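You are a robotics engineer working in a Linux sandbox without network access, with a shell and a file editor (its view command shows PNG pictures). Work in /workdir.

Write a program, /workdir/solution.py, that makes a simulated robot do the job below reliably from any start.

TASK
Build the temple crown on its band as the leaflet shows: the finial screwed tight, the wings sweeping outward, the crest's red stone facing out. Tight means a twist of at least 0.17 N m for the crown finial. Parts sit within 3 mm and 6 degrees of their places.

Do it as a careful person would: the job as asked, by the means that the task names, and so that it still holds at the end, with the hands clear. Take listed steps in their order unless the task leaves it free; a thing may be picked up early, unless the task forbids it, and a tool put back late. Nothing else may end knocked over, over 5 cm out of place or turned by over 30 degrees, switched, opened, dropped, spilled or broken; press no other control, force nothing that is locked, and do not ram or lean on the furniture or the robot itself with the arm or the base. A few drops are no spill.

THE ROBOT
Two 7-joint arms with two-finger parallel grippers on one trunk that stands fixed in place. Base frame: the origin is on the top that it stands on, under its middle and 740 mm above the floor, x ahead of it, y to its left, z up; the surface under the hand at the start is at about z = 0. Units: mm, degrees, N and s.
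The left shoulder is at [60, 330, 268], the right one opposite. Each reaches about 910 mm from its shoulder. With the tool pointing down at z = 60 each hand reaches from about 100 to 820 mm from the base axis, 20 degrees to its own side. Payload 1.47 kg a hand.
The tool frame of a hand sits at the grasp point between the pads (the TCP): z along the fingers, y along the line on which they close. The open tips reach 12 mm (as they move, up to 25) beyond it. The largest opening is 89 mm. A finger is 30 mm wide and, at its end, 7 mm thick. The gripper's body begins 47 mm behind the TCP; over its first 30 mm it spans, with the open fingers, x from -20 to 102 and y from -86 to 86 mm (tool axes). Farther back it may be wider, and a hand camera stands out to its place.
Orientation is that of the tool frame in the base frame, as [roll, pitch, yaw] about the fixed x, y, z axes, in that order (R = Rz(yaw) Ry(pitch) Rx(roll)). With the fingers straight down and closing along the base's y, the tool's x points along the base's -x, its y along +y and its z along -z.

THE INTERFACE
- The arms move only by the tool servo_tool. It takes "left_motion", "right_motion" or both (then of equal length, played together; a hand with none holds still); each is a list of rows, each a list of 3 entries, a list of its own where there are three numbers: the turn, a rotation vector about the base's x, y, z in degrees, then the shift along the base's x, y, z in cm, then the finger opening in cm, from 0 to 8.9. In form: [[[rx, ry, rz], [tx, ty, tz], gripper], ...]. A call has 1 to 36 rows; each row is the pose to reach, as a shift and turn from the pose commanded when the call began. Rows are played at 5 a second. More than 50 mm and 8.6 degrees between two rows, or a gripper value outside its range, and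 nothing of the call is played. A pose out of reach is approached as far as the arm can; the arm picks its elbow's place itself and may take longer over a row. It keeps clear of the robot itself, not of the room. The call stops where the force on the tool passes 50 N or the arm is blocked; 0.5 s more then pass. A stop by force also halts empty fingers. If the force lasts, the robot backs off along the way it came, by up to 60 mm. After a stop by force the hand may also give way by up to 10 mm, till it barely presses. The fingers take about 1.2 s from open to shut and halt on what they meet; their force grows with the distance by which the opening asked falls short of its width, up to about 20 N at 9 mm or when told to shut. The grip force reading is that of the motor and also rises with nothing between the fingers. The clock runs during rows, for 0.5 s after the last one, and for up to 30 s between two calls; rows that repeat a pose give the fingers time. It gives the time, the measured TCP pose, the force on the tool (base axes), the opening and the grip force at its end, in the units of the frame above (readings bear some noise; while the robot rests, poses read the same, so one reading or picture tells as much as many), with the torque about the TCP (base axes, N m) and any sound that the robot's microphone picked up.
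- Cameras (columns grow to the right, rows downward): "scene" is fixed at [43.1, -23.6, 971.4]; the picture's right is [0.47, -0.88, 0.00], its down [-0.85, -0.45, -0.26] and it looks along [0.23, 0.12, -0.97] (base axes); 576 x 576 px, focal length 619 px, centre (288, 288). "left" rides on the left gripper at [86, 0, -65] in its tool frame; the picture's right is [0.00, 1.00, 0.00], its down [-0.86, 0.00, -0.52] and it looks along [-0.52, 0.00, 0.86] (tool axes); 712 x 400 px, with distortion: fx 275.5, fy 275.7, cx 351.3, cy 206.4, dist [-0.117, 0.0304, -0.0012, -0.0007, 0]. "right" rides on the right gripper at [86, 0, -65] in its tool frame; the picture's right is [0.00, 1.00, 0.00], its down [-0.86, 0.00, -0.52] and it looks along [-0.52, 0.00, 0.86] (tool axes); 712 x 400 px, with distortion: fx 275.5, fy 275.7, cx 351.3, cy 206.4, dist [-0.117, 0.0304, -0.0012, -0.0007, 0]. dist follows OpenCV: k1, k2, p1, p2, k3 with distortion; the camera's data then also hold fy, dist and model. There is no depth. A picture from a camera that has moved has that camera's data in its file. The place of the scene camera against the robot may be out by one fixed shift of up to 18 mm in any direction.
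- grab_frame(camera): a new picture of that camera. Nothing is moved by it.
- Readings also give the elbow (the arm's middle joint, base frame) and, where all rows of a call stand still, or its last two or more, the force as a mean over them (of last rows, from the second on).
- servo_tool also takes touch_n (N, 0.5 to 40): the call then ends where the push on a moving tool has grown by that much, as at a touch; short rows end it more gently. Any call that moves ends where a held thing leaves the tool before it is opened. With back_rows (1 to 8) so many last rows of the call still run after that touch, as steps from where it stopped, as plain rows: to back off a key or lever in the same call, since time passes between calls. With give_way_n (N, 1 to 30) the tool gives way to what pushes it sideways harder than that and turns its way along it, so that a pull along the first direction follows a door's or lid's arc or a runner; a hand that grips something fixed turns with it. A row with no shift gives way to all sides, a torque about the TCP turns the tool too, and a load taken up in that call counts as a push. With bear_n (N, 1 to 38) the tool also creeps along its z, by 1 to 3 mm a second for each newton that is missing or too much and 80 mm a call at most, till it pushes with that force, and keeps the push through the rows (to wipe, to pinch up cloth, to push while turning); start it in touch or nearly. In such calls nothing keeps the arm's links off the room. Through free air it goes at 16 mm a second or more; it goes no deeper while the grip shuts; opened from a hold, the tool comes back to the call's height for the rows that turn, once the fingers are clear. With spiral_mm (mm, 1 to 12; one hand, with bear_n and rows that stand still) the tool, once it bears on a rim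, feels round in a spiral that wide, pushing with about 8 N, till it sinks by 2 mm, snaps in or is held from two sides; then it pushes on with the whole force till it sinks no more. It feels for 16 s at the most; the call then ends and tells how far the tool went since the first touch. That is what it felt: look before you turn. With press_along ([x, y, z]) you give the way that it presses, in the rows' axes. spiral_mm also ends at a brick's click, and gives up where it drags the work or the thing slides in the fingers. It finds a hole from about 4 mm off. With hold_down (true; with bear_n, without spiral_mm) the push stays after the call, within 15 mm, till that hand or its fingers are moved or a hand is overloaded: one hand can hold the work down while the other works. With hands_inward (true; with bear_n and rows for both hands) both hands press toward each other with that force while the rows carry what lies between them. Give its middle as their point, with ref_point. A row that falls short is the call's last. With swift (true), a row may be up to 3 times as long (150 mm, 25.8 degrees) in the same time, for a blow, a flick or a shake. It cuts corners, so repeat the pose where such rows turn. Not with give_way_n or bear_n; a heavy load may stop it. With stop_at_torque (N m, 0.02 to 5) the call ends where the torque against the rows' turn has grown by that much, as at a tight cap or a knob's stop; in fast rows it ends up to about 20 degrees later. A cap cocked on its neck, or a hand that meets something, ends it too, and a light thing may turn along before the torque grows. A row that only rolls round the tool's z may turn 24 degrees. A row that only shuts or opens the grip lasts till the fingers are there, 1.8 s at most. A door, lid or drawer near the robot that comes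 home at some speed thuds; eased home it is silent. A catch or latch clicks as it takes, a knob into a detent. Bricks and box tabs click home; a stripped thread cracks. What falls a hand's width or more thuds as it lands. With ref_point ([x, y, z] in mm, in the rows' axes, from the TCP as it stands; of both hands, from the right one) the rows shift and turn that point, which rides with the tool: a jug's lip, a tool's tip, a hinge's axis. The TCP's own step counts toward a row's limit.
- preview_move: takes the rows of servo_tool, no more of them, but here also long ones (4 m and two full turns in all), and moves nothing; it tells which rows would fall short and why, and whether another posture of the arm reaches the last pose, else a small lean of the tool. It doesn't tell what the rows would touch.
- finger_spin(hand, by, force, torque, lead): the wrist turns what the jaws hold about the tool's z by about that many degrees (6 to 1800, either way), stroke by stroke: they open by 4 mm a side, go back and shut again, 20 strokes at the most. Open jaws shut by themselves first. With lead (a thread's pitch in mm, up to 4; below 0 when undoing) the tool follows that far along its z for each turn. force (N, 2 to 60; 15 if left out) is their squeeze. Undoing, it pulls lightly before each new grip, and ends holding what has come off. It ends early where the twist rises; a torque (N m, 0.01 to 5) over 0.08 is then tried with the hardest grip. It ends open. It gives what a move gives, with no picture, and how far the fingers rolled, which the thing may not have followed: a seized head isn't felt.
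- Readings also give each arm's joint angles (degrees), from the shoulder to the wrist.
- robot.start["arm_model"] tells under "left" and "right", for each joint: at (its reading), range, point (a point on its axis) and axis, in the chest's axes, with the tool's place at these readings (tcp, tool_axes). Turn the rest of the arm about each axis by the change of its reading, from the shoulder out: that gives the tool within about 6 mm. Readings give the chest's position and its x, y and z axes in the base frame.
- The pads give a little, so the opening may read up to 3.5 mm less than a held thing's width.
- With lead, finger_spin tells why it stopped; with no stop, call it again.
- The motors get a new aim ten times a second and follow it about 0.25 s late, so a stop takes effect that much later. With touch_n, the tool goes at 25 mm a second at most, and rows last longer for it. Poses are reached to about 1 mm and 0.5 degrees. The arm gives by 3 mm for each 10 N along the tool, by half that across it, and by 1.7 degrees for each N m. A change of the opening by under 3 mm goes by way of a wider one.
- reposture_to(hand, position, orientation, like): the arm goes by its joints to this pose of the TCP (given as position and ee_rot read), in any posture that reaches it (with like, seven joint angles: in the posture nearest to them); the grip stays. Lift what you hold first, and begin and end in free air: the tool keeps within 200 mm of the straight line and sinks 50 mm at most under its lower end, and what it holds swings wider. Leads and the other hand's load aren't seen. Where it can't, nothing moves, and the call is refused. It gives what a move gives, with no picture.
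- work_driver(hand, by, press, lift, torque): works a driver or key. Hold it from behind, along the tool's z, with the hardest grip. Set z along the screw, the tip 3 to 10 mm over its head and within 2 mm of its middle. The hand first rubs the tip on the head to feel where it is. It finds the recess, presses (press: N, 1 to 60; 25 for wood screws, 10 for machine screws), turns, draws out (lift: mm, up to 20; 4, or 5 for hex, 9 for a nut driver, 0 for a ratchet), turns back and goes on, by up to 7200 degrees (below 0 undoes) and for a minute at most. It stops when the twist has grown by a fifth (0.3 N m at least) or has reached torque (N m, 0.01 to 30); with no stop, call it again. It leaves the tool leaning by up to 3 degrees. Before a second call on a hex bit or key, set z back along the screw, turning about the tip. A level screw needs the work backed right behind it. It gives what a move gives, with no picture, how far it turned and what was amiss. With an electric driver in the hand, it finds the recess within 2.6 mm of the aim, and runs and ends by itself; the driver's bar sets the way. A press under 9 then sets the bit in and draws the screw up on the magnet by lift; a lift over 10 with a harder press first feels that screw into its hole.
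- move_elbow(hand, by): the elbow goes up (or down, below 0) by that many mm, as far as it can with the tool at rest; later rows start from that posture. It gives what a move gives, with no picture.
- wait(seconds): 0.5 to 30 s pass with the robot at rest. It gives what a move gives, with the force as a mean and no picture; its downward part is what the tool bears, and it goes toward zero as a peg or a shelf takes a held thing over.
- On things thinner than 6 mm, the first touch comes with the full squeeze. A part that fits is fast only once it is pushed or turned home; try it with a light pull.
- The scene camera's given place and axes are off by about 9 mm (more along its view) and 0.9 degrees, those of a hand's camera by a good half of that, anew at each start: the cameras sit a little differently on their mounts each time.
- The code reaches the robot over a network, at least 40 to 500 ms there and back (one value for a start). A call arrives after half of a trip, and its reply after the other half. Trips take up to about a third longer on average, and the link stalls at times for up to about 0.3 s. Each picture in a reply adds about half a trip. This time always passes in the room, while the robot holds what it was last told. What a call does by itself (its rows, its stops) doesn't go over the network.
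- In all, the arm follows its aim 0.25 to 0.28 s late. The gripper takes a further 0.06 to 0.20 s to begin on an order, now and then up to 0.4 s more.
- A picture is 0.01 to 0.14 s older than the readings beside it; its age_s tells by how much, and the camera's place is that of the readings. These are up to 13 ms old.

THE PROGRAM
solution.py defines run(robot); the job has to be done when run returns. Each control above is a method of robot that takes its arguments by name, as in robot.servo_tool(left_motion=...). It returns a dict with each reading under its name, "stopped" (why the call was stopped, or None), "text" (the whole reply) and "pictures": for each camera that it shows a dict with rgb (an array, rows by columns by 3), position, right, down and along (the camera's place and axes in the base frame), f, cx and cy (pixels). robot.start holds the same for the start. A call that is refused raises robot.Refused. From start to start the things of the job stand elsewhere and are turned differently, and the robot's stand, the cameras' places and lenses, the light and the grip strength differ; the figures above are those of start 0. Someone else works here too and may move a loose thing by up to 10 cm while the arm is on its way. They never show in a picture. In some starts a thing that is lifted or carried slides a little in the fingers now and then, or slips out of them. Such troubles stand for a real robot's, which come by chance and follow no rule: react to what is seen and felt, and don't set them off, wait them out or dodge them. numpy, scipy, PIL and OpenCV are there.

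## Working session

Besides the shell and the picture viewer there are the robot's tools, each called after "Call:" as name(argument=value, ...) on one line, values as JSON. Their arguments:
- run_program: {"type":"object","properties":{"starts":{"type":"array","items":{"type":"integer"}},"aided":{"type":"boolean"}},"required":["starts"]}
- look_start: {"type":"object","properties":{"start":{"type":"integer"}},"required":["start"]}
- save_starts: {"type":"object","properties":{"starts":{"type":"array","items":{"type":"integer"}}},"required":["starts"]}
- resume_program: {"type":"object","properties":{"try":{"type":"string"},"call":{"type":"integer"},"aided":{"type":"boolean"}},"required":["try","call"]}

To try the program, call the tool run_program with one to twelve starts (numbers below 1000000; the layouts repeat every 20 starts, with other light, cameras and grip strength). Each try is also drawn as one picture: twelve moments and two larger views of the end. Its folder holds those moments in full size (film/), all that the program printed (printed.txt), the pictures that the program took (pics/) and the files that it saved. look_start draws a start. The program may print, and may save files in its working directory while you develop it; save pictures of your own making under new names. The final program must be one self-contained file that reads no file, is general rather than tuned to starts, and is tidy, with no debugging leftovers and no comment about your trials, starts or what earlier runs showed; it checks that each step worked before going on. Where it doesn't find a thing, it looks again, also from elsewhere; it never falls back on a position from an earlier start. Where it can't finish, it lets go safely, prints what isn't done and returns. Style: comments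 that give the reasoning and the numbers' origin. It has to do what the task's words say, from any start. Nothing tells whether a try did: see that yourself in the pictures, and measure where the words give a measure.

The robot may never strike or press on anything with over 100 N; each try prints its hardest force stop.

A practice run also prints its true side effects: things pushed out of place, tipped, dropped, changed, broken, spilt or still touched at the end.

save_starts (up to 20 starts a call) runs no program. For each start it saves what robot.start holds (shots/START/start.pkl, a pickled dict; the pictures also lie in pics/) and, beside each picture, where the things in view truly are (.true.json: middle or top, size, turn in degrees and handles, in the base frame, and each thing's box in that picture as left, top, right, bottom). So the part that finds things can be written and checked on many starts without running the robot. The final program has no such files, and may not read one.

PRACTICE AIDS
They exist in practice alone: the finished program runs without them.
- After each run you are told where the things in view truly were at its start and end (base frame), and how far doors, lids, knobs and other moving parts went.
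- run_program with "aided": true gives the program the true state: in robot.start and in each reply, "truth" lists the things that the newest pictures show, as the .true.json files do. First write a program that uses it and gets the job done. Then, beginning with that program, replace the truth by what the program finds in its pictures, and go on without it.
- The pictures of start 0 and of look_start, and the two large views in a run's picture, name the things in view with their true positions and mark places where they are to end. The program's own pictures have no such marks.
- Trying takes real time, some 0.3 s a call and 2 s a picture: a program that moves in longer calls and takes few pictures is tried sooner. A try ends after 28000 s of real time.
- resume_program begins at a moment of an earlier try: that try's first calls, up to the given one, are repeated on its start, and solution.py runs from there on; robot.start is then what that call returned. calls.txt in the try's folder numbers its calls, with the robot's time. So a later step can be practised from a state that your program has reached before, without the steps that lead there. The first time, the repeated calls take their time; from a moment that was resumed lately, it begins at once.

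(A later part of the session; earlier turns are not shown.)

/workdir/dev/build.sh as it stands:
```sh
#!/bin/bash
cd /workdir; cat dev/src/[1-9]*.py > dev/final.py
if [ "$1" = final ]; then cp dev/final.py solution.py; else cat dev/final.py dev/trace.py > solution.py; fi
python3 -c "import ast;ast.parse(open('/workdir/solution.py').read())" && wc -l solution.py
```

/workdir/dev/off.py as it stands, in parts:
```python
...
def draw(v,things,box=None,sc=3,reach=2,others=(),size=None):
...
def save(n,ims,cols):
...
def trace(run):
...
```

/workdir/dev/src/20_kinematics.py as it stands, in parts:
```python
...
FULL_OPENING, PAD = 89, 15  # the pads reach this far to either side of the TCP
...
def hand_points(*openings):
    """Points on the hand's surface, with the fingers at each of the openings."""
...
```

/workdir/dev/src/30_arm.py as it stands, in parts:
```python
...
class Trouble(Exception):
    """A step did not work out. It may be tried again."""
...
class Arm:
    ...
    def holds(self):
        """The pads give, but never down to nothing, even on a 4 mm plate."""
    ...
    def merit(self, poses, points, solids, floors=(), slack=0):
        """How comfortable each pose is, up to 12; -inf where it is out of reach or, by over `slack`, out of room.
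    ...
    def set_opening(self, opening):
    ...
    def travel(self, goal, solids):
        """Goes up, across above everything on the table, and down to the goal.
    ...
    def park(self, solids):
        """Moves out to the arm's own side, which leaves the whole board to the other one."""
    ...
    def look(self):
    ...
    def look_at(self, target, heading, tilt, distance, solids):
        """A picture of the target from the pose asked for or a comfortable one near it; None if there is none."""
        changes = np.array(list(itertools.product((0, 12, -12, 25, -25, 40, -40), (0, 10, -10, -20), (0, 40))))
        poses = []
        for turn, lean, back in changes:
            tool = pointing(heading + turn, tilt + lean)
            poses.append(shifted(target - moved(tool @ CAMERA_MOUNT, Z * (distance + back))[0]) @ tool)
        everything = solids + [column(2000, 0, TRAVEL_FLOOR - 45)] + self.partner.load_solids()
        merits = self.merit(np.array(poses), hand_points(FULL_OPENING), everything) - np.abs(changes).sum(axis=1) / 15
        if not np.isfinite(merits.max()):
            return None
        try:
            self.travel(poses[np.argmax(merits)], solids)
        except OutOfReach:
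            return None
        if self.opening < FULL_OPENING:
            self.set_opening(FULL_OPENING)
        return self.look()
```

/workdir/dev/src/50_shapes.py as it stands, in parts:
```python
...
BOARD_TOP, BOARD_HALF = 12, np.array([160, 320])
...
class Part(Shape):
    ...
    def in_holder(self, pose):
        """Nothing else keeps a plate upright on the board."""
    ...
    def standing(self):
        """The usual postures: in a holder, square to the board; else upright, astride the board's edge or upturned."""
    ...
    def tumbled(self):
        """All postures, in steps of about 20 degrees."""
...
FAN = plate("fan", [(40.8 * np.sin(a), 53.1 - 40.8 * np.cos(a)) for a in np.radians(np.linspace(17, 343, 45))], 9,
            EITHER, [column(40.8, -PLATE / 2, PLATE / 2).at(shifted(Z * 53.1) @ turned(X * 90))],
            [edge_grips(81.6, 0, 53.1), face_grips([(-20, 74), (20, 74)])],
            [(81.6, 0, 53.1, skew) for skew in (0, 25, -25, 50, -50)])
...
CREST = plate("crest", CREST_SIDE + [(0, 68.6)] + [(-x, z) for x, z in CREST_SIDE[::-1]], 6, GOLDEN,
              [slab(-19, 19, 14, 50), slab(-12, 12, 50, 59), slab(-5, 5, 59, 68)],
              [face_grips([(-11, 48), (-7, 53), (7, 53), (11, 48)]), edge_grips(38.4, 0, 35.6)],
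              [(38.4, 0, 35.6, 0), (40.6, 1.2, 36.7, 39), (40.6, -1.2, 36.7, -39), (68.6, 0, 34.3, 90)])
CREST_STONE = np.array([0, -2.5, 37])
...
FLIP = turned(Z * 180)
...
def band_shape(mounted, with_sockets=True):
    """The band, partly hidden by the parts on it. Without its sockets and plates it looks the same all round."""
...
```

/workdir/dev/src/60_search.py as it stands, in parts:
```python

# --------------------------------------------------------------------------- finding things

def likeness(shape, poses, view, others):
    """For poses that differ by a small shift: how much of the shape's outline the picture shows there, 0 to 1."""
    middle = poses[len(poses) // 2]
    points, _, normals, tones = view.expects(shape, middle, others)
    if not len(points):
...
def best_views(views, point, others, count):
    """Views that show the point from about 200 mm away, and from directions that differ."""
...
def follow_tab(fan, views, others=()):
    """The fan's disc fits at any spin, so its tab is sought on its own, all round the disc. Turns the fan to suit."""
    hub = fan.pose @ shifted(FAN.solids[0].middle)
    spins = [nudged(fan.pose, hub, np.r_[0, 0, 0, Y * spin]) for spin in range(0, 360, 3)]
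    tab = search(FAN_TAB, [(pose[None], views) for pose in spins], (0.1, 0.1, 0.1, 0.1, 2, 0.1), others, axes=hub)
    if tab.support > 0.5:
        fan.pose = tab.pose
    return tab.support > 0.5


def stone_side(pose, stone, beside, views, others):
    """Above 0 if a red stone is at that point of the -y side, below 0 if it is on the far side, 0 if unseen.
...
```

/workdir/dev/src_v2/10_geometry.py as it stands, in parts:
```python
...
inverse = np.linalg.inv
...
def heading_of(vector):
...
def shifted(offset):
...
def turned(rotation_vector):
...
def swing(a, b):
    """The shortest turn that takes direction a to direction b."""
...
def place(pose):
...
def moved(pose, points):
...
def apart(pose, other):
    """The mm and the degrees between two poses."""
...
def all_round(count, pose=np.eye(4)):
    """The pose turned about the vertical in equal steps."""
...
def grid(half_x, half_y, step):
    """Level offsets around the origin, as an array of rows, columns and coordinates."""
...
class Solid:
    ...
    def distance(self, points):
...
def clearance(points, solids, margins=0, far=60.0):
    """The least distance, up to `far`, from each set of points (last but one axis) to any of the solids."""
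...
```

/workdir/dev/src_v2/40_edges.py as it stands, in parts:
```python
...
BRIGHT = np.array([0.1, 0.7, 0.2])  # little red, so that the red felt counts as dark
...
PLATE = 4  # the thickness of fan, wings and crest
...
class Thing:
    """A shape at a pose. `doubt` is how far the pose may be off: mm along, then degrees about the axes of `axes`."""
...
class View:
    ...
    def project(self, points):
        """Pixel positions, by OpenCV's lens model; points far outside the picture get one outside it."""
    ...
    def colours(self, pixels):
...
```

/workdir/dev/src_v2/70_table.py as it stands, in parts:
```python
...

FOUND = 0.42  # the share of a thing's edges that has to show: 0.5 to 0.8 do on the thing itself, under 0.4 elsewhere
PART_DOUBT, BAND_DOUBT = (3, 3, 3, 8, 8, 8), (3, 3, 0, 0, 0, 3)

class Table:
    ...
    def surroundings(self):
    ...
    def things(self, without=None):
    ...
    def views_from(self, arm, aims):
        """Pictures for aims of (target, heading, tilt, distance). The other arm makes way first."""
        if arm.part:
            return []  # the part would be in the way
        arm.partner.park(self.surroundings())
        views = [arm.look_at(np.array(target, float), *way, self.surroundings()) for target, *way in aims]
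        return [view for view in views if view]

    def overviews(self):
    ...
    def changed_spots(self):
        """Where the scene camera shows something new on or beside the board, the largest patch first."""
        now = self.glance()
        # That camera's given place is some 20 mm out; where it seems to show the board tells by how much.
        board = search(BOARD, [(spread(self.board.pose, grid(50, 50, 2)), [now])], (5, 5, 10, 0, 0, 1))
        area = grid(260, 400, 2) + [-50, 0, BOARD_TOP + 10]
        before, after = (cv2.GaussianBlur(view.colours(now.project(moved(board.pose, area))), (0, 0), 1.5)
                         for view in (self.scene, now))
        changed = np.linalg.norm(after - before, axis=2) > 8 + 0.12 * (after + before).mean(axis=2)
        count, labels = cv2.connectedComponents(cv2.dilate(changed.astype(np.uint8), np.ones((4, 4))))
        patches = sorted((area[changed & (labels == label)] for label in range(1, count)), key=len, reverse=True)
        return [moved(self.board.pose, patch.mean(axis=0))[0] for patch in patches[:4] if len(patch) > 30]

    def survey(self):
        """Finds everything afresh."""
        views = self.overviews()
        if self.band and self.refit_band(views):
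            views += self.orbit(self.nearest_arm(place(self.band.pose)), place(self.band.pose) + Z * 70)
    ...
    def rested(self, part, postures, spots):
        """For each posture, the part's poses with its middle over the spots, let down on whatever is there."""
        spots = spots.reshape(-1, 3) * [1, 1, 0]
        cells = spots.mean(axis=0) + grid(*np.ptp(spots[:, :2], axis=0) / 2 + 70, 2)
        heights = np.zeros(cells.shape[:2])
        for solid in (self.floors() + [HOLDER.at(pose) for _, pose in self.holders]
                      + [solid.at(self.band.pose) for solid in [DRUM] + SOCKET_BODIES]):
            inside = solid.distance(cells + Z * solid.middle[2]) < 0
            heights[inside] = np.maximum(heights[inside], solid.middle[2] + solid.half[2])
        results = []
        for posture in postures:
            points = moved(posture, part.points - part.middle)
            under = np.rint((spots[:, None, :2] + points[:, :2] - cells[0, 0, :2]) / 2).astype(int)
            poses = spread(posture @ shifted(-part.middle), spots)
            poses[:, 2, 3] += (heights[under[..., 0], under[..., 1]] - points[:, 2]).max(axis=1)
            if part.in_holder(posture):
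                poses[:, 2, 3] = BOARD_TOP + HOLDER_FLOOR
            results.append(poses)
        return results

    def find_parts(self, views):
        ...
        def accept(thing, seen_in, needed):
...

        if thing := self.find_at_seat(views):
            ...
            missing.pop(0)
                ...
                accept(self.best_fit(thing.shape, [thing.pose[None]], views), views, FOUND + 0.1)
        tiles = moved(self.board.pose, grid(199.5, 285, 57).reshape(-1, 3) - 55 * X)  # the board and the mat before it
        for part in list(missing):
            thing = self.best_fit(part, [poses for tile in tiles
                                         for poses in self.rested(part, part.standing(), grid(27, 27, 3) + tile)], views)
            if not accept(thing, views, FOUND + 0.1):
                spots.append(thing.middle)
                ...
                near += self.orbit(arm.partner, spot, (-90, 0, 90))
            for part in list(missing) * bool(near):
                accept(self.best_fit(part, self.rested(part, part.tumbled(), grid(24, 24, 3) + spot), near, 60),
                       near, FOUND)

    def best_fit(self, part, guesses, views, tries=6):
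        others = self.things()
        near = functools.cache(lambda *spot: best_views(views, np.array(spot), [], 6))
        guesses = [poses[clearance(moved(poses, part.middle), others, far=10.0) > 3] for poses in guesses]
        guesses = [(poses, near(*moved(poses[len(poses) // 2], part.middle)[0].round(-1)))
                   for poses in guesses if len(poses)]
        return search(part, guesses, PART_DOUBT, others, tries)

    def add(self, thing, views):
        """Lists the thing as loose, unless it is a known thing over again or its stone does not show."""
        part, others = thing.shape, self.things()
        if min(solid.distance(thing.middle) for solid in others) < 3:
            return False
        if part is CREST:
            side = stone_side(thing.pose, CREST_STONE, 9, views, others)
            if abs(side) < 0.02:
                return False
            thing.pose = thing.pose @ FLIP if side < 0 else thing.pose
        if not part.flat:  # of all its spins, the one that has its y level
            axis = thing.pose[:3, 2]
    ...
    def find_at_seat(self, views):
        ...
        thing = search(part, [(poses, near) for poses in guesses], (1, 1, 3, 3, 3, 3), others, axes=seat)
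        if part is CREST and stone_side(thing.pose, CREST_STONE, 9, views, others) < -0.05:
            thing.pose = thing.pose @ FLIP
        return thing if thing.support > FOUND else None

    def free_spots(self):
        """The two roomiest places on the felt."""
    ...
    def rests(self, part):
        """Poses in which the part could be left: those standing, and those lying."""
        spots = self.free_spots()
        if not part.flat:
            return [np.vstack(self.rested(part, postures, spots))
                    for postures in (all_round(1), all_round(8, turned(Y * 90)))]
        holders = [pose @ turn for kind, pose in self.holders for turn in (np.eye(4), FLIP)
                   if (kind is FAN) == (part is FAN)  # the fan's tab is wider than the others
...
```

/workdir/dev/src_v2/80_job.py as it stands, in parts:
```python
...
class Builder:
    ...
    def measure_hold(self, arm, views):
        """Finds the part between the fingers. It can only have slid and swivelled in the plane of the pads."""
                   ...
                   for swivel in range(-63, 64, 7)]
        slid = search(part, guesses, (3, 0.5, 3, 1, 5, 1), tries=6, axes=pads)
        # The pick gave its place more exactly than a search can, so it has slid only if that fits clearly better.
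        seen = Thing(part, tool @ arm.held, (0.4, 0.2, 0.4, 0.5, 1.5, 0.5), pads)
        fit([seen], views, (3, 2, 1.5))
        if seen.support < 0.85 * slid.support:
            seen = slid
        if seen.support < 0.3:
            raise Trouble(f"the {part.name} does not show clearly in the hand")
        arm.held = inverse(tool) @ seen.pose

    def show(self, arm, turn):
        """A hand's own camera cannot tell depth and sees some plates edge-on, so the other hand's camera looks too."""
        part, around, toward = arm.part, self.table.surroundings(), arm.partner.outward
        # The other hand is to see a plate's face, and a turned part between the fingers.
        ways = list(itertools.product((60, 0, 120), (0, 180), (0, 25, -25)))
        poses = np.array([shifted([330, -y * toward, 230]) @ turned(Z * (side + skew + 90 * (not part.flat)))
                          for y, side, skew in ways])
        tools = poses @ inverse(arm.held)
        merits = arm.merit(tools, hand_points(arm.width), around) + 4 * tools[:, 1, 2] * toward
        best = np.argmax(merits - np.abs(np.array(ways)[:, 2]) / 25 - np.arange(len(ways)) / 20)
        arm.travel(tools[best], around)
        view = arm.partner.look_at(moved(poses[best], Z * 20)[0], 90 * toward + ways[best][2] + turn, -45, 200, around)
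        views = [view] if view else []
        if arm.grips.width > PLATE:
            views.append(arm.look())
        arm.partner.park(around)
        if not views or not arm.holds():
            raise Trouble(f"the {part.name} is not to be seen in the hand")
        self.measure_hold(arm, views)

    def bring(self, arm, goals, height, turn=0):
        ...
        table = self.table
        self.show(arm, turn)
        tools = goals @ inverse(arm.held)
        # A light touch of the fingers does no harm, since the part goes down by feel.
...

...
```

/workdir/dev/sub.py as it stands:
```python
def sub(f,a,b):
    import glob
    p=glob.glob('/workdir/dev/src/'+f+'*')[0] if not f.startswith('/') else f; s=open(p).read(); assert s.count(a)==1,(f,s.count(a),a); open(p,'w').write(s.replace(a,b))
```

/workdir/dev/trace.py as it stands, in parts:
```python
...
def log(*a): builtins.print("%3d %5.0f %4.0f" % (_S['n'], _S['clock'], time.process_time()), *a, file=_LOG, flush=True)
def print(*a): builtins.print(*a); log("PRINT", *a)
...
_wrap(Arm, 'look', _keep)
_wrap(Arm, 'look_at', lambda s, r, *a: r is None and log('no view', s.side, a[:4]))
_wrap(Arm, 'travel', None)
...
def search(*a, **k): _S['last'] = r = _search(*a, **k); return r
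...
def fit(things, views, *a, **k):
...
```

```bash
cd /workdir && cat > /tmp/e1.py <<'EOF'
exec(open('/workdir/dev/sub.py').read())
# --- tab
sub('60', '''    """The fan's disc fits at any spin, so its tab is sought on its own, all round the disc. Turns the fan to suit."""
''', '''    """The fan's disc fits at any spin, so its tab is sought on its own, all round the disc.

    Turns the fan to suit, if it is far out. Returns whether the tab showed.
    """
''')
sub('60', '''    if tab.support > 0.5:
        fan.pose = tab.pose
    return tab.support > 0.5
''', '''    if tab.support > FOUND and apart(tab.pose, fan.pose)[1] > 6:
        fan.pose = tab.pose
    return tab.support > FOUND
''')
sub('60', '''# --------------------------------------------------------------------------- finding things

''', '''# --------------------------------------------------------------------------- finding things

FOUND = 0.42  # the share of a thing's edges that has to show: 0.5 to 0.8 do on the thing itself, under 0.4 elsewhere


''')
sub('70', '''FOUND = 0.42  # the share of a thing's edges that has to show: 0.5 to 0.8 do on the thing itself, under 0.4 elsewhere
''', '')
# --- changed spots
sub('70', '''        """Where the scene camera shows something new on or beside the board, the largest patch first."""''',
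 '''        """Where the scene camera shows a change on or beside the board. Metal is bright, so what gained most is first."""''')
sub('70', '''        area = grid(260, 400, 2) + [-50, 0, BOARD_TOP + 10]
        before, after = (cv2.GaussianBlur(view.colours(now.project(moved(board.pose, area))), (0, 0), 1.5)
                         for view in (self.scene, now))
        changed = np.linalg.norm(after - before, axis=2) > 8 + 0.12 * (after + before).mean(axis=2)
        count, labels = cv2.connectedComponents(cv2.dilate(changed.astype(np.uint8), np.ones((4, 4))))
        patches = sorted((area[changed & (labels == label)] for label in range(1, count)), key=len, reverse=True)
        return [moved(self.board.pose, patch.mean(axis=0))[0] for patch in patches[:4] if len(patch) > 30]
''', '''        area = grid(260, 400, 2) + [-50, 0, BOARD_TOP + 10]
        before, after = (cv2.GaussianBlur(view.colours(now.project(moved(board.pose, area))), (0, 0), 1.5)
                         for view in (self.scene, now))
        changed = np.linalg.norm(after - before, axis=2) > 8 + 0.12 * (after + before).mean(axis=2)
        area = moved(self.board.pose, area)
        for arm in self.arms:  # an arm never parks in quite the same posture
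            changed &= np.linalg.norm((area - arm.shoulder)[..., :2], axis=2) > 125
        gain = np.maximum((after - before) @ BRIGHT, 5)
        count, labels = cv2.connectedComponents(cv2.dilate(changed.astype(np.uint8), np.ones((4, 4))))
        patches = sorted((changed & (labels == label) for label in range(1, count)), key=lambda at: -gain[at].sum())
        return [area[patch].mean(axis=0) for patch in patches[:4] if patch.sum() > 30]
''')
sub('70', '''        """For each posture, the part's poses with its middle over the spots, let down on whatever is there."""
        spots = spots.reshape(-1, 3) * [1, 1, 0]
''', '''        """For each posture, the part's poses with its middle over the spots, let down on whatever is there."""
        spots = spots.reshape(-1, 3) * [1, 1, 0]
''')
sub('70', '''        tiles = moved(self.board.pose, grid(199.5, 285, 57).reshape(-1, 3) - 55 * X)  # the board and the mat before it
        for part in list(missing):
            thing = self.best_fit(part, [poses for tile in tiles
                                         for poses in self.rested(part, part.standing(), grid(27, 27, 3) + tile)], views)
''', '''        tiles = moved(self.board.pose, grid(199.5, 285, 57).reshape(-1, 3) - 55 * X)  # the board and the mat before it
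        for part in list(missing):
            guesses = [poses for tile in tiles for poses in self.rested(part, part.standing(), self.around(tile, 27))]
            thing = self.best_fit(part, guesses, views)
''')
sub('70', '''            for part in list(missing) * bool(near):
                accept(self.best_fit(part, self.rested(part, part.tumbled(), grid(24, 24, 3) + spot), near, 60),
                       near, FOUND)

    def best_fit(self, part, guesses, views, tries=6):
        others = self.things()
        near = functools.cache(lambda *spot: best_views(views, np.array(spot), [], 6))
        guesses = [poses[clearance(moved(poses, part.middle), others, far=10.0) > 3] for poses in guesses]
        guesses = [(poses, near(*moved(poses[len(poses) // 2], part.middle)[0].round(-1)))
                   for poses in guesses if len(poses)]
        return search(part, guesses, PART_DOUBT, others, tries)

    def add(self, thing, views):
        """Lists the thing as loose, unless it is a known thing over again or its stone does not show."""
        part, others = thing.shape, self.things()
        if min(solid.distance(thing.middle) for solid in others) < 3:
            return False
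        if part is CREST:
            side = stone_side(thing.pose, CREST_STONE, 9, views, others)
            if abs(side) < 0.02:
                return False
            thing.pose = thing.pose @ FLIP if side < 0 else thing.pose
''', '''            for part in list(missing) * (len(near) > 2):  # some posture or other fits anything in just two pictures
                guesses = self.rested(part, part.tumbled(), self.around(spot, 24))
                accept(self.best_fit(part, guesses, near, 60), near, FOUND)

    def around(self, spot, half):
        """Spots in a square round the spot, but for those where a part is known to be."""
        spots = grid(half, half, 3).reshape(-1, 3) + spot
        for thing in self.loose:
            spots = spots[np.linalg.norm((spots - thing.middle)[:, :2], axis=1) > 12]
        return spots

    def best_fit(self, part, guesses, views, tries=6):
        near = functools.cache(lambda *spot: best_views(views, np.array(spot), [], 6))
        guesses = [(poses, near(*moved(poses[len(poses) // 2], part.middle)[0].round(-1))) for poses in guesses]
        return search(part, guesses, PART_DOUBT, self.things(), tries)

    def level(self, thing):
        """A part that seems to lie or stand nearly flat on what is under it does so exactly."""
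        part, axis = thing.shape, thing.pose[:3, 1 if thing.shape.flat else 2]
        posture = swing(axis, Z * np.sign(axis[2])) @ shifted(-place(thing.pose)) @ thing.pose
        pose = self.rested(part, [posture], thing.middle)[0][0]
        if np.abs(moved(pose, part.points) - moved(thing.pose, part.points)).max() < 2:
            thing.pose = pose

    def add(self, thing, views):
        """Lists the thing as loose, unless it is a known thing over again, or its stone or tab does not show."""
        part, others = thing.shape, self.things()
        if min(solid.distance(thing.middle) for solid in others) < 3:
            return False
        if part is FAN and not part.in_holder(thing.pose) and not follow_tab(thing, views, others):
            return False
        if part is CREST:
            side = stone_side(thing.pose, CREST_STONE, 9, views, others)
            if abs(side) < 0.02:
                return False
            thing.pose = thing.pose @ FLIP if side < 0 else thing.pose
        self.level(thing)
''')
sub('70', '''        if part is CREST and stone_side(thing.pose, CREST_STONE, 9, views, others) < -0.05:
            thing.pose = thing.pose @ FLIP
        return thing if thing.support > FOUND else None
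''', '''        if thing.support < FOUND:
            return None
        if part is FAN:
            follow_tab(thing, near, others)
        if part is CREST and stone_side(thing.pose, CREST_STONE, 9, views, others) < -0.05:
            thing.pose = thing.pose @ FLIP
        return thing
''')
sub('70', '''        """Poses in which the part could be left: those standing, and those lying."""
        spots = self.free_spots()
        if not part.flat:
            return [np.vstack(self.rested(part, postures, spots))
                    for postures in (all_round(1), all_round(8, turned(Y * 90)))]
''', '''        """Poses in which the part could be left: those standing, and those lying."""
        spots = self.free_spots()
        if not part.flat:  # it tapers, so it lies with its top a little down
            return [np.vstack(self.rested(part, postures, spots))
                    for postures in (all_round(1), all_round(8, turned(Y * 105)))]
''')
# --- job
sub('80', '''        slid = search(part, guesses, (3, 0.5, 3, 1, 5, 1), tries=6, axes=pads)
        # The pick gave its place more exactly than a search can, so it has slid only if that fits clearly better.
        seen = Thing(part, tool @ arm.held, (0.4, 0.2, 0.4, 0.5, 1.5, 0.5), pads)
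        fit([seen], views, (3, 2, 1.5))
        if seen.support < 0.85 * slid.support:
            seen = slid
        if seen.support < 0.3:
            raise Trouble(f"the {part.name} does not show clearly in the hand")
''', '''        play = 4 if arm.grips in part.pinches else 1  # a pinch holds it in no set way
        slid = search(part, guesses, (3, 0.5 * play, 3, play, 5, play), tries=6, axes=pads)
        # The pick gave its place more exactly than a search can, so it has slid only if that fits clearly better.
        seen = Thing(part, tool @ arm.held, np.array([0.4, 0.2, 0.4, 0.5, 1.5, 0.5]) * play, pads)
        fit([seen], views, (3, 2, 1.5))
        if seen.support < 0.85 * slid.support:
            seen = slid
        if seen.support < 0.3:
            raise Trouble(f"the {part.name} does not show clearly in the hand")
        if part is FAN:
            follow_tab(seen, views)
''')
sub('80', '''    def show(self, arm, turn):
        """A hand's own camera cannot tell depth and sees some plates edge-on, so the other hand's camera looks too."""
        part, around, toward = arm.part, self.table.surroundings(), arm.partner.outward
        # The other hand is to see a plate's face, and a turned part between the fingers.
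        ways = list(itertools.product((60, 0, 120), (0, 180), (0, 25, -25)))
        poses = np.array([shifted([330, -y * toward, 230]) @ turned(Z * (side + skew + 90 * (not part.flat)))
                          for y, side, skew in ways])
        tools = poses @ inverse(arm.held)
        merits = arm.merit(tools, hand_points(arm.width), around) + 4 * tools[:, 1, 2] * toward
        best = np.argmax(merits - np.abs(np.array(ways)[:, 2]) / 25 - np.arange(len(ways)) / 20)
        arm.travel(tools[best], around)
        view = arm.partner.look_at(moved(poses[best], Z * 20)[0], 90 * toward + ways[best][2] + turn, -45, 200, around)
        views = [view] if view else []
        if arm.grips.width > PLATE:
            views.append(arm.look())
        arm.partner.park(around)
        if not views or not arm.holds():
            raise Trouble(f"the {part.name} is not to be seen in the hand")
        self.measure_hold(arm, views)
''', '''    def show(self, arm, goals, turn):
        """A hand's own camera cannot tell depth and sees some plates edge-on, so the other hand's camera looks too."""
        part, around, toward = arm.part, self.table.surroundings(), arm.partner.outward
        arm.partner.park(around)
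        # The part is held as at a goal, but turned for the other hand to see past the fingers, or between them.
        goal = max(goals, key=lambda goal: -(goal @ inverse(arm.held))[2, 2] - abs((goal @ inverse(arm.held))[2, 1]))
        heading = 90 * (arm.grips.width == PLATE) - heading_of((goal @ inverse(arm.held))[:3, 1])
        posture = turned(Z * heading) @ shifted(-place(goal)) @ goal @ shifted(-Z * 20)
        ways = np.array(list(itertools.product((60, 0, 120), (0, 180), (0, 25, -25))))
        poses = np.array([shifted([330, -y * toward, 250]) @ turned(Z * (side + skew)) @ posture
                          for y, side, skew in ways])
        tools = poses @ inverse(arm.held)
        merits = (arm.merit(tools, hand_points(arm.width), around) + 4 * tools[:, 1, 2] * toward
                  - np.abs(ways[:, 2]) / 25 - np.arange(len(ways)) / 20)
        views = []
        while not views and np.isfinite(merits.max()) and arm.holds():
            best = np.argmax(merits)
            merits[np.all(ways[:, :2] == ways[best, :2], axis=1)] = -np.inf
            arm.travel(tools[best], around)
            heading = 90 * toward + ways[best, 2] + turn
            views = arm.partner.look_at(moved(poses[best], Z * 20)[0], heading, -45, 200, around)
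        if views and arm.grips.width > PLATE:
            views.append(arm.look())
        arm.partner.park(around)
        if not views or not arm.holds():
            raise Trouble(f"the {part.name} is not to be seen in the hand")
        self.measure_hold(arm, views)
''')
sub('80', '''        self.show(arm, turn)
''', '''        self.show(arm, goals, turn)
''')
sub('30', '''        """A picture of the target from the pose asked for or a comfortable one near it; None if there is none."""''',
'''        """A list with a picture of the target, from the pose asked for or a comfortable one near it, if there is one."""''')
sub('30', '''        if not np.isfinite(merits.max()):
            return None
        try:
            self.travel(poses[np.argmax(merits)], solids)
        except OutOfReach:
            return None
        if self.opening < FULL_OPENING:
            self.set_opening(FULL_OPENING)
        return self.look()
''', '''        if not np.isfinite(merits.max()):
            return []
        try:
            self.travel(poses[np.argmax(merits)], solids)
        except OutOfReach:
            return []
        if self.opening < FULL_OPENING:
            self.set_opening(FULL_OPENING)
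        return [self.look()]
''')
sub('70', '''        views = [arm.look_at(np.array(target, float), *way, self.surroundings()) for target, *way in aims]
        return [view for view in views if view]
''', '''        return [view for target, *way in aims for view in arm.look_at(np.array(target, float), *way, self.surroundings())]
''')
sub('/workdir/dev/trace.py', "lambda s, r, *a: r is None and log('no view'", "lambda s, r, *a: not r and log('no view'")
EOF
python3 /tmp/e1.py && dev/build.sh && W=220 dev/lg 023_start11 | grep -v 'PRINT\|find_parts\|at seat None\|route 2' | head -120
```

```text
1717 solution.py
 31    48    8 no view left (array([ 170.7, -108.5,   70. ]), np.float64(-145.78567657198784), -5, 235)
 31    48    8 no view left (array([ 170.7, -108.5,   70. ]), np.float64(-75.78567657198784), -5, 235)
 68    97   14 band [ 167. -112.   85.] tilt 0 yaw -105 sup 0.73 | err [-0.  0.  0.] true tilt 0 yaw -105.0 board [320.  -49.8  -0. ] 0.84 [array([-1.2, -1. , -1.6, -0.5, -0.9,  0.5]), array([ 4.1, -0.2,  3.9, -0.5,  0.2
 81   149   99 PLAN large tier right 19.7 w58 grip [-3.   0.  28.3] z [0.64, -0.0, -0.77] x [0.77, 0.0, 0.64] tool [ 347.5 -125.    40.6] heading -36 [ 55.   6.  -1. 150. -65.  45. 146.]
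 85   159   99   hover large tier [ 350.  -126.6   27.8] tilt 0 yaw -156 sup 0.80 | err [ 0.   0.4 -0.2] true tilt 0 yaw 7.0
 95   170   99   picked w 57.9 27.4 view 16
 96   172   99     REFUSED reposture_to it found no way there; nothing moved {'hand': array('right', dtype='<U5'), 'position': array([330. , -63. , 280.9]), 'orientation': array([-180. ,  -40. ,   89.9]), 'like': array([
 96   172   99 TROUBLE in travel the right arm cannot reach its goal
 96   172   99     REFUSED reposture_to it found no way there; nothing moved {'hand': array('right', dtype='<U5'), 'position': array([330. ,  -3. , 280.9]), 'orientation': array([-180. ,  -40. ,   89.9]), 'like': array([
 96   172   99 TROUBLE in travel the right arm cannot reach its goal
 96   172   99     REFUSED reposture_to it found no way there; nothing moved {'hand': array('right', dtype='<U5'), 'position': array([ 330. , -123. ,  280.9]), 'orientation': array([-180. ,  -40. ,   89.9]), 'like': arra
 96   172   99 TROUBLE in travel the right arm cannot reach its goal
 96   172  100     REFUSED reposture_to it found no way there; nothing moved {'hand': array('right', dtype='<U5'), 'position': array([ 298.9, -119.1,  281.8]), 'orientation': array([-179.6,    7.3,   40. ]), 'like': arra
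 96   172  100 TROUBLE in travel the right arm cannot reach its goal
107   190  101   held views [17, 18] w 57.3 kept sup 0.64 foot moved [0.2 0.1 0.5] turn [ 0.2 -0.5  0.1] large tier [329.4   1.6 245.8] tilt 1 yaw 115 sup 0.67 | err [ 0.4 -0.4 -0.2] true tilt 1 yaw 153.0
107   190  102 TROUBLE in bring there is no room for the hand as it holds the large tier
111   201  102     servo_tool right {'touch_n': 4} [359.4 -50.2  54.4] w 57.3 F [0.0, -0.3, 0.8] | stopped in row 18 (right hand): the force on the tool changed by as much as was asked; the commanded pose now lies on the
170   294  119 PLAN large tier right 19.7 w58 grip [-3.   0.  28.3] z [0.64, -0.0, -0.77] x [0.77, 0.0, 0.64] tool [339.1 -65.3  40.7] heading 4 [  51.    4.   -0.  154. -103.   29.  145.]
174   303  120   hover large tier [342.  -65.1  27.9] tilt 0 yaw -161 sup 0.82 | err [-0.  -0.1 -0.1] true tilt 0 yaw 79.0
190   320  120   picked w 58.1 27.1 view 30
201   336  121   held views [31, 32] w 58.1 kept sup 0.62 foot moved [-0.   0.   0.1] turn [0.1 0.2 0. ] large tier [329.2   0.3 245.6] tilt 0 yaw 65 sup 0.62 | err [0.2 0.3 0.6] true tilt 0 yaw 139.0
206   342  121   refit False [33] band [ 167. -112.   85.] tilt 0 yaw -105 sup 0.73 | err [-0.  0.  0.] true tilt 0 yaw -105.0
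225   367  124 no view left (array([ 167.3, -111.5,   70. ]), np.float64(-146.29410880377378), -5, 235)
225   367  124 no view left (array([ 167.3, -111.5,   70. ]), np.float64(-76.2941088037738), -5, 235)
236   382  127 band [ 167.1 -111.8   85. ] tilt 0 yaw -105 sup 0.74 | err [0.1 0.2 0. ] true tilt 0 yaw -105.0 board [320.1 -49.9  -0. ] 0.84 [array([-1.2, -1. , -1.6, -0.5, -0.9,  0.5]), array([ 4.3, -0.5,  3.8, -0.6,  
236   382  128     route 0 right [ 229.3 -770.1  289.6] [329.8 -62.8 281.1] [-64.  -1.  -5. 108.   0.  73. -39.] [ 37. -35.  -7. 150.  40.  50. -82.]
236   382  128 TROUBLE in travel the right arm cannot reach its goal
236   382  128     route 0 right [ 229.3 -770.1  289.6] [329.8 -62.8 281.1] [-64.  -1.  -5. 108.   0.  73. -39.] [ 37. -35.  -7. 150.  40.  50. -82.]
236   382  128 TROUBLE in travel the right arm cannot reach its goal
236   382  129     route 0 right [ 229.3 -770.1  289.6] [329.8 -62.8 281.1] [-64.  -1.  -5. 108.   0.  73. -39.] [ 37. -35.  -7. 150.  40.  50. -82.]
236   382  129 TROUBLE in travel the right arm cannot reach its goal
236   382  130     route 0 right [ 229.3 -770.1  289.6] [329.8 -62.8 281.1] [-64.  -1.  -5. 108.   0.  73. -39.] [ 37. -35.  -7. 150.  40.  50. -82.]
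236   382  130 TROUBLE in travel the right arm cannot reach its goal
236   382  131     route 0 right [ 229.3 -770.1  289.6] [360.1 -49.9 276.2] [-64.  -1.  -5. 108.   0.  73. -39.] [ 43. -13.  -0. 123.   0.  70.   0.]
236   382  131 TROUBLE in travel the right arm cannot reach its goal
236   382  131     route 0 right [ 229.3 -770.1  289.6] [329.8 -62.8 281.1] [-64.  -1.  -5. 108.   0.  73. -39.] [ 37. -35.  -7. 150.  40.  50. -82.]
236   382  131 TROUBLE in travel the right arm cannot reach its goal
236   382  132     route 0 right [ 229.3 -770.1  289.6] [329.8 -62.8 281.1] [-64.  -1.  -5. 108.   0.  73. -39.] [ 37. -35.  -7. 150.  40.  50. -82.]
236   382  132 TROUBLE in travel the right arm cannot reach its goal
236   382  133     route 0 right [ 229.3 -770.1  289.6] [360.1 -49.9 276.2] [-64.  -1.  -5. 108.   0.  73. -39.] [ 43. -13.  -0. 123.   0.  70.   0.]
236   382  133 TROUBLE in travel the right arm cannot reach its goal
236   382  134     route 0 right [ 229.3 -770.1  289.6] [329.8 -62.8 281.1] [-64.  -1.  -5. 108.   0.  73. -39.] [ 37. -35.  -7. 150.  40.  50. -82.]
236   382  134 TROUBLE in travel the right arm cannot reach its goal
236   382  135     route 0 right [ 229.3 -770.1  289.6] [329.8 -62.8 281.1] [-64.  -1.  -5. 108.   0.  73. -39.] [ 37. -35.  -7. 150.  40.  50. -82.]
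236   382  135 TROUBLE in travel the right arm cannot reach its goal
236   382  135     route 0 right [ 229.3 -770.1  289.6] [360.1 -49.9 276.2] [-64.  -1.  -5. 108.   0.  73. -39.] [ 43. -13.  -0. 123.   0.  70.   0.]
236   382  135 TROUBLE in travel the right arm cannot reach its goal
236   382  136     route 0 right [ 229.3 -770.1  289.6] [329.8 -62.8 281.1] [-64.  -1.  -5. 108.   0.  73. -39.] [ 37. -35.  -7. 150.  40.  50. -82.]
236   382  136 TROUBLE in travel the right arm cannot reach its goal
236   382  137     route 0 right [ 229.3 -770.1  289.6] [329.8 -62.8 281.1] [-64.  -1.  -5. 108.   0.  73. -39.] [ 37. -35.  -7. 150.  40.  50. -82.]
236   382  137 TROUBLE in travel the right arm cannot reach its goal
236   382  137     route 0 right [ 229.3 -770.1  289.6] [360.1 -49.9 276.2] [-64.  -1.  -5. 108.   0.  73. -39.] [ 43. -13.  -0. 123.   0.  70.   0.]
236   382  137 TROUBLE in travel the right arm cannot reach its goal
236   382  138     route 0 right [ 229.3 -770.1  289.6] [329.8 -62.8 281.1] [-64.  -1.  -5. 108.   0.  73. -39.] [ 37. -35.  -7. 150.  40.  50. -82.]
236   382  138 TROUBLE in travel the right arm cannot reach its goal
236   382  139     route 0 right [ 229.3 -770.1  289.6] [329.8 -62.8 281.1] [-64.  -1.  -5. 108.   0.  73. -39.] [ 37. -35.  -7. 150.  40.  50. -82.]
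236   382  139 TROUBLE in travel the right arm cannot reach its goal
236   382  140     route 0 right [ 229.3 -770.1  289.6] [360.1 -49.9 276.2] [-64.  -1.  -5. 108.   0.  73. -39.] [ 43. -13.  -0. 123.   0.  70.   0.]
236   382  140 TROUBLE in travel the right arm cannot reach its goal
236   382  141     route 0 right [ 229.3 -770.1  289.6] [329.8 -62.8 281.1] [-64.  -1.  -5. 108.   0.  73. -39.] [ 37. -35.  -7. 150.  40.  50. -82.]
236   382  141 TROUBLE in travel the right arm cannot reach its goal
236   382  141     route 0 right [ 229.3 -770.1  289.6] [329.8 -62.8 281.1] [-64.  -1.  -5. 108.   0.  73. -39.] [ 37. -35.  -7. 150.  40.  50. -82.]
236   382  141 TROUBLE in travel the right arm cannot reach its goal
236   382  142     route 0 right [ 229.3 -770.1  289.6] [360.1 -49.9 276.2] [-64.  -1.  -5. 108.   0.  73. -39.] [ 43. -13.  -0. 123.   0.  70.   0.]
236   382  142 TROUBLE in travel the right arm cannot reach its goal
236   382  143     route 0 right [ 229.3 -770.1  289.6] [329.8 -62.8 281.1] [-64.  -1.  -5. 108.   0.  73. -39.] [ 37. -35.  -7. 150.  40.  50. -82.]
236   382  143 TROUBLE in travel the right arm cannot reach its goal
236   382  144     route 0 right [ 229.3 -770.1  289.6] [329.8 -62.8 281.1] [-64.  -1.  -5. 108.   0.  73. -39.] [ 37. -35.  -7. 150.  40.  50. -82.]
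236   382  144 TROUBLE in travel the right arm cannot reach its goal
236   382  145     route 0 right [ 229.3 -770.1  289.6] [360.1 -49.9 276.2] [-64.  -1.  -5. 108.   0.  73. -39.] [ 43. -13.  -0. 123.   0.  70.   0.]
236   382  145 TROUBLE in travel the right arm cannot reach its goal
236   382  146     route 0 right [ 229.3 -770.1  289.6] [329.8 -62.8 281.1] [-64.  -1.  -5. 108.   0.  73. -39.] [ 37. -35.  -7. 150.  40.  50. -82.]
236   382  146 TROUBLE in travel the right arm cannot reach its goal
236   382  147     route 0 right [ 229.3 -770.1  289.6] [329.8 -62.8 281.1] [-64.  -1.  -5. 108.   0.  73. -39.] [ 37. -35.  -7. 150.  40.  50. -82.]
236   382  147 TROUBLE in travel the right arm cannot reach its goal
236   382  148     route 0 right [ 229.3 -770.1  289.6] [360.1 -49.9 276.2] [-64.  -1.  -5. 108.   0.  73. -39.] [ 43. -13.  -0. 123.   0.  70.   0.]
236   382  148 TROUBLE in travel the right arm cannot reach its goal
236   382  148     route 0 right [ 229.3 -770.1  289.6] [329.8 -62.8 281.1] [-64.  -1.  -5. 108.   0.  73. -39.] [ 37. -35.  -7. 150.  40.  50. -82.]
236   382  148 TROUBLE in travel the right arm cannot reach its goal
236   382  149     route 0 right [ 229.3 -770.1  289.6] [329.8 -62.8 281.1] [-64.  -1.  -5. 108.   0.  73. -39.] [ 37. -35.  -7. 150.  40.  50. -82.]
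236   382  149 TROUBLE in travel the right arm cannot reach its goal
236   382  150     route 0 right [ 229.3 -770.1  289.6] [360.1 -49.9 276.2] [-64.  -1.  -5. 108.   0.  73. -39.] [ 43. -13.  -0. 123.   0.  70.   0.]
236   382  150 TROUBLE in travel the right arm cannot reach its goal
236   382  150     route 0 right [ 229.3 -770.1  289.6] [329.8 -62.8 281.1] [-64.  -1.  -5. 108.   0.  73. -39.] [ 37. -35.  -7. 150.  40.  50. -82.]
236   382  150 TROUBLE in travel the right arm cannot reach its goal
236   382  151     route 0 right [ 229.3 -770.1  289.6] [329.8 -62.8 281.1] [-64.  -1.  -5. 108.   0.  73. -39.] [ 37. -35.  -7. 150.  40.  50. -82.]
236   382  151 TROUBLE in travel the right arm cannot reach its goal
236   382  152     route 0 right [ 229.3 -770.1  289.6] [360.1 -49.9 276.2] [-64.  -1.  -5. 108.   0.  73. -39.] [ 43. -13.  -0. 123.   0.  70.   0.]
236   382  152 TROUBLE in travel the right arm cannot reach its goal
236   382  152     route 0 right [ 229.3 -770.1  289.6] [329.8 -62.8 281.1] [-64.  -1.  -5. 108.   0.  73. -39.] [ 37. -35.  -7. 150.  40.  50. -82.]
236   382  152 TROUBLE in travel the right arm cannot reach its goal
236   382  153     route 0 right [ 229.3 -770.1  289.6] [329.8 -62.8 281.1] [-64.  -1.  -5. 108.   0.  73. -39.] [ 37. -35.  -7. 150.  40.  50. -82.]
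236   382  153 TROUBLE in travel the right arm cannot reach its goal
236   382  154     route 0 right [ 229.3 -770.1  289.6] [360.1 -49.9 276.2] [-64.  -1.  -5. 108.   0.  73. -39.] [ 43. -13.  -0. 123.   0.  70.   0.]
236   382  154 TROUBLE in travel the right arm cannot reach its goal
236   382  155     route 0 right [ 229.3 -770.1  289.6] [329.8 -62.8 281.1] [-64.  -1.  -5. 108.   0.  73. -39.] [ 37. -35.  -7. 150.  40.  50. -82.]
236   382  155 TROUBLE in travel the right arm cannot reach its goal
236   382  156     route 0 right [ 229.3 -770.1  289.6] [329.8 -62.8 281.1] [-64.  -1.  -5. 108.   0.  73. -39.] [ 37. -35.  -7. 150.  40.  50. -82.]
236   382  156 TROUBLE in travel the right arm cannot reach its goal
236   382  157     route 0 right [ 229.3 -770.1  289.6] [360.1 -49.9 276.2] [-64.  -1.  -5. 108.   0.  73. -39.] [ 43. -13.  -0. 123.   0.  70.   0.]
236   382  157 TROUBLE in travel the right arm cannot reach its goal
236   382  158     route 0 right [ 229.3 -770.1  289.6] [329.8 -62.8 281.1] [-64.  -1.  -5. 108.   0.  73. -39.] [ 37. -35.  -7. 150.  40.  50. -82.]
236   382  158 TROUBLE in travel the right arm cannot reach its goal
236   382  158     route 0 right [ 229.3 -770.1  289.6] [329.8 -62.8 281.1] [-64.  -1.  -5. 108.   0.  73. -39.] [ 37. -35.  -7. 150.  40.  50. -82.]
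236   382  158 TROUBLE in travel the right arm cannot reach its goal
236   382  159     route 0 right [ 229.3 -770.1  289.6] [360.1 -49.9 276.2] [-64.  -1.  -5. 108.   0.  73. -39.] [ 43. -13.  -0. 123.   0.  70.   0.]
236   382  159 TROUBLE in travel the right arm cannot reach its goal
236   382  160 END
```

```bash
cd /workdir && cat dev/off.py dev/ft.py && cat > /tmp/a.py <<'EOF'
exec(open('/workdir/dev/off.py').read())
V,tb=trace('023_start11')
v=V[33]
band=Thing(band_shape([]),tb.band.pose,BAND_DOUBT)
print(v.__dict__.keys())
save('a',[draw(v,[band],size=712)],1)
EOF
python3 /tmp/a.py
```

```text
# offline helpers
import pickle,glob,time,sys
for f in sorted(glob.glob('/workdir/dev/src/[1-9]*.py')): exec(compile(open(f).read(),f,'exec'))
np.set_printoptions(precision=2,suppress=True,linewidth=200)
class FA:
    def __init__(s,side): s.side=side; s.mount_error=np.eye(4)
def mkview(p,a,tool,w): return View(p,a,tool,[s.at(tool) for s in PALM[:2]+finger_solids(w)])
def load(run):
    d=pickle.load(open(run+'/data.pkl','rb')); A={h:FA(h) for h in('left','right')}
    V=[mkview(p,A[p['side']],shifted(-p.get('bias',np.zeros(3)))@p['tool'],p['width']) for p in d['views']]
    T={}
    for t in d['truth']: T.setdefault(t['name'],[]).append(t)
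    for n,t in d['start'].items():
        if len(T.get(n,[]))<len(t): T[n]=t
    return V,A,T
def draw(v,things,box=None,sc=3,reach=2,others=(),size=None):
    im=cv2.resize(v.picture['rgb'],None,fx=sc,fy=sc,interpolation=cv2.INTER_CUBIC)
    for t in things:
        P,r,o,f=match_edges(t,v,reach,others)
        for u,oo,ff in zip(v.project(P),o,f):
            c=(0,255,0) if ff>.3 and abs(oo)<.7 else (255,255,0) if ff>.3 else (0,128,255)
            cv2.circle(im,tuple(((u+.5)*sc*16-8).astype(int)),14,c,-1,cv2.LINE_AA,4)
    if box is not None:
        c,half=box; u=v.project(np.array(c,float)); d=np.linalg.norm(c-place(v.camera)); h=int(half*275/d*sc)
        im=cv2.getRectSubPix(im,(2*h,2*h),tuple(((u+.5)*sc).astype(float)))
        im=cv2.resize(im,(size or 400,)*2,interpolation=cv2.INTER_AREA if 2*h>(size or 400) else cv2.INTER_CUBIC)
    return im[::-1,::-1]
def save(n,ims,cols):
    ims=list(ims)
    while len(ims)%cols: ims.append(ims[0]*0)
    cv2.imwrite(f'/workdir/view/{n}.png',np.vstack([np.hstack(ims[i:i+cols]) for i in range(0,len(ims),cols)])[:,:,::-1])
RUNS=[r for r in sorted(glob.glob('/workdir/runs/01[01]_start*')) if not r.endswith('t5')]
def cal(a): return np.r_[place(a.mount_error),turn_of(a.mount_error)]

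def calibrated(run):
    V,A,T=load(run); t=T['bedded crown band'][0]; b=T['red work board'][0]
    band=Thing(BAND,shifted([*t['centre'][:2],0])@turned(Z*t['yaw']),(3,3,0,0,0,3)); board=Thing(BOARD,shifted([*b['centre'][:2],0]),(3,3,0,0,0,1))
    fit([band,board],V,(12,8,5,3,2,1.5,1.5),list(A.values())); return V,A,T,band,board
def old(run,name,A):
    p=pickle.load(open(f'/workdir/runs/{run}/{name}.pkl','rb'))
    if 'tools' in p:
        Ts={}
        for h,(t,R) in p['tools'].items(): M=shifted(t); M[:3,:3]=R; Ts[h]=M
        h=min(Ts,key=lambda h:np.linalg.norm(place(Ts[h]@CAMERA_MOUNT)-p['position'])); v=mkview(p,A[h],Ts[h],p['widths'][h]); v.tools=Ts; return v
    C=shifted(p['position']); C[:3,:3]=Rotation.from_matrix(np.array([p['right'],p['down'],p['along']]).T).as_matrix()
    return lambda h: mkview(p,A[h],C@inverse(CAMERA_MOUNT),89)
def rect(v,o,ex,ey,w,h,res):
    u,vv=np.meshgrid(np.arange(-w/2,w/2,1/res),np.arange(h/2,-h/2,-1/res))
    uv=v.project(np.array(o)+u[...,None]*np.array(ex)+vv[...,None]*np.array(ey)).astype('f4')
    return cv2.remap(v.picture['rgb'],uv[...,0],uv[...,1],cv2.INTER_CUBIC)
def gridim(im,w,h,res,step=10):
    im=im.copy()
    for u in np.arange(-(w//2//step)*step,w/2,step):
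        for v in np.arange(-(h//2//step)*step,h/2,step):
            cv2.drawMarker(im,(int(round((u+w/2)*res)),int(round((h/2-v)*res))),(0,255,255) if u and v else (0,255,0),cv2.MARKER_CROSS,5)
    return im

def cal13():
    D={}; C=pickle.load(open('/workdir/dev/cal13.pkl','rb'))
    for r in C:
        V,A,T=load('/workdir/runs/'+r)
        for h in A: A[h].mount_error=C[r][h]
        D[r]=V,A,T
    return D
BAND=band_shape([]); ROUND_BAND=band_shape([],False)
NM={'large crown tier':LARGE,'medium crown tier':MEDIUM,'small crown tier':SMALL,'crown finial':FINIAL,'round crown fan':FAN,'crown wing':WING,'leaf crest':CREST}
def trace(run):
    d=pickle.load(open(f'/workdir/runs/{run}/trace.pkl','rb')); A={h:FA(h) for h in('left','right')}
    for h in A: A[h].mount_error=d['mounts'][h]; A[h].shoulder=np.array([60,330 if h=='left' else -330,268.]); A[h].column=column(52,0,330,*A[h].shoulder[:2])
    V=[]
    for p in d['views']:
        p['rgb']=cv2.imdecode(p['jpg'],1); v=View(p,A[p['side']],p['tool'],[Solid(*h) for k,h in enumerate(p['hiders']) if not (run<'016' and k in (4,5))]); v.truth=p['truth']; V.append(v)
    tb=Table(None,list(A.values())); tb.board=Thing(BOARD,d['board']); tb.band=Thing(BAND,d['band']) if d['band'] is not None else None
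    return V,tb
def tpose(t):
    p=NM[t['name']]; return shifted(t['centre'])@turned(Z*t['yaw'])@shifted(-p.middle)
exec(open('/workdir/dev/off.py').read().replace("for p in d['views']:\n","for k,p in enumerate(d['views']):\n        if k not in KS: V.append(None); continue\n"))
import re
F=pickle.load(open('/workdir/dev/fl.pkl','rb')); _s=search
def search(*a,**k):
    global last; last=_s(*a,**k); return last
KS=range(108,112); V,tb=trace('023_start16'); f=Thing(FAN,F['fan'],PART_DOUBT); follow_tab(f,V[108:112],tb.band.solids()); print('fallen',last.support,f.middle)
fit([f],V[108:112],(3,2,1.5),others=tb.band.solids()); print(f.support,f.middle)
for run in ['023_start16','023_start7','022_start1','022_start5','022_start7','016_start16']:
    L=open(f'/workdir/runs/{run}/log.txt').read().splitlines()
    i=[i for i,l in enumerate(L) if "at seat ('fan" in l][0]; KS=eval(re.search(r'\[.*?\]',L[i-1]).group(0)); V,tb=trace(run)
    tb.mounted=STEPS[:4]; tb.band.shape=band_shape(tb.mounted); vs=[V[k] for k in KS]; f=tb.find_at_seat(vs); P=f.pose
    follow_tab(f,vs,tb.band.solids()); print(run,'seat',f.support,'tab',last.support,last.exposed,apart(P,last.pose))
    for l in L:
        if 'held views' in l and ' fan ' in l:
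            KS=eval(re.search(r'\[.*?\]',l).group(0)); V,_=trace(run); vs=[V[k] for k in KS]; p=vs[0].picture; n,H,T=p['other']; f=Thing(FAN,T@H,PART_DOUBT); fit([f],vs,(4,3,2,1.5)); P=f.pose
            follow_tab(f,vs); print('   held',f.support,'tab',last.support,last.exposed,apart(P,last.pose))
dict_keys(['picture', 'arm', 'tool', 'hiders', 'rgb', 'truth'])
```

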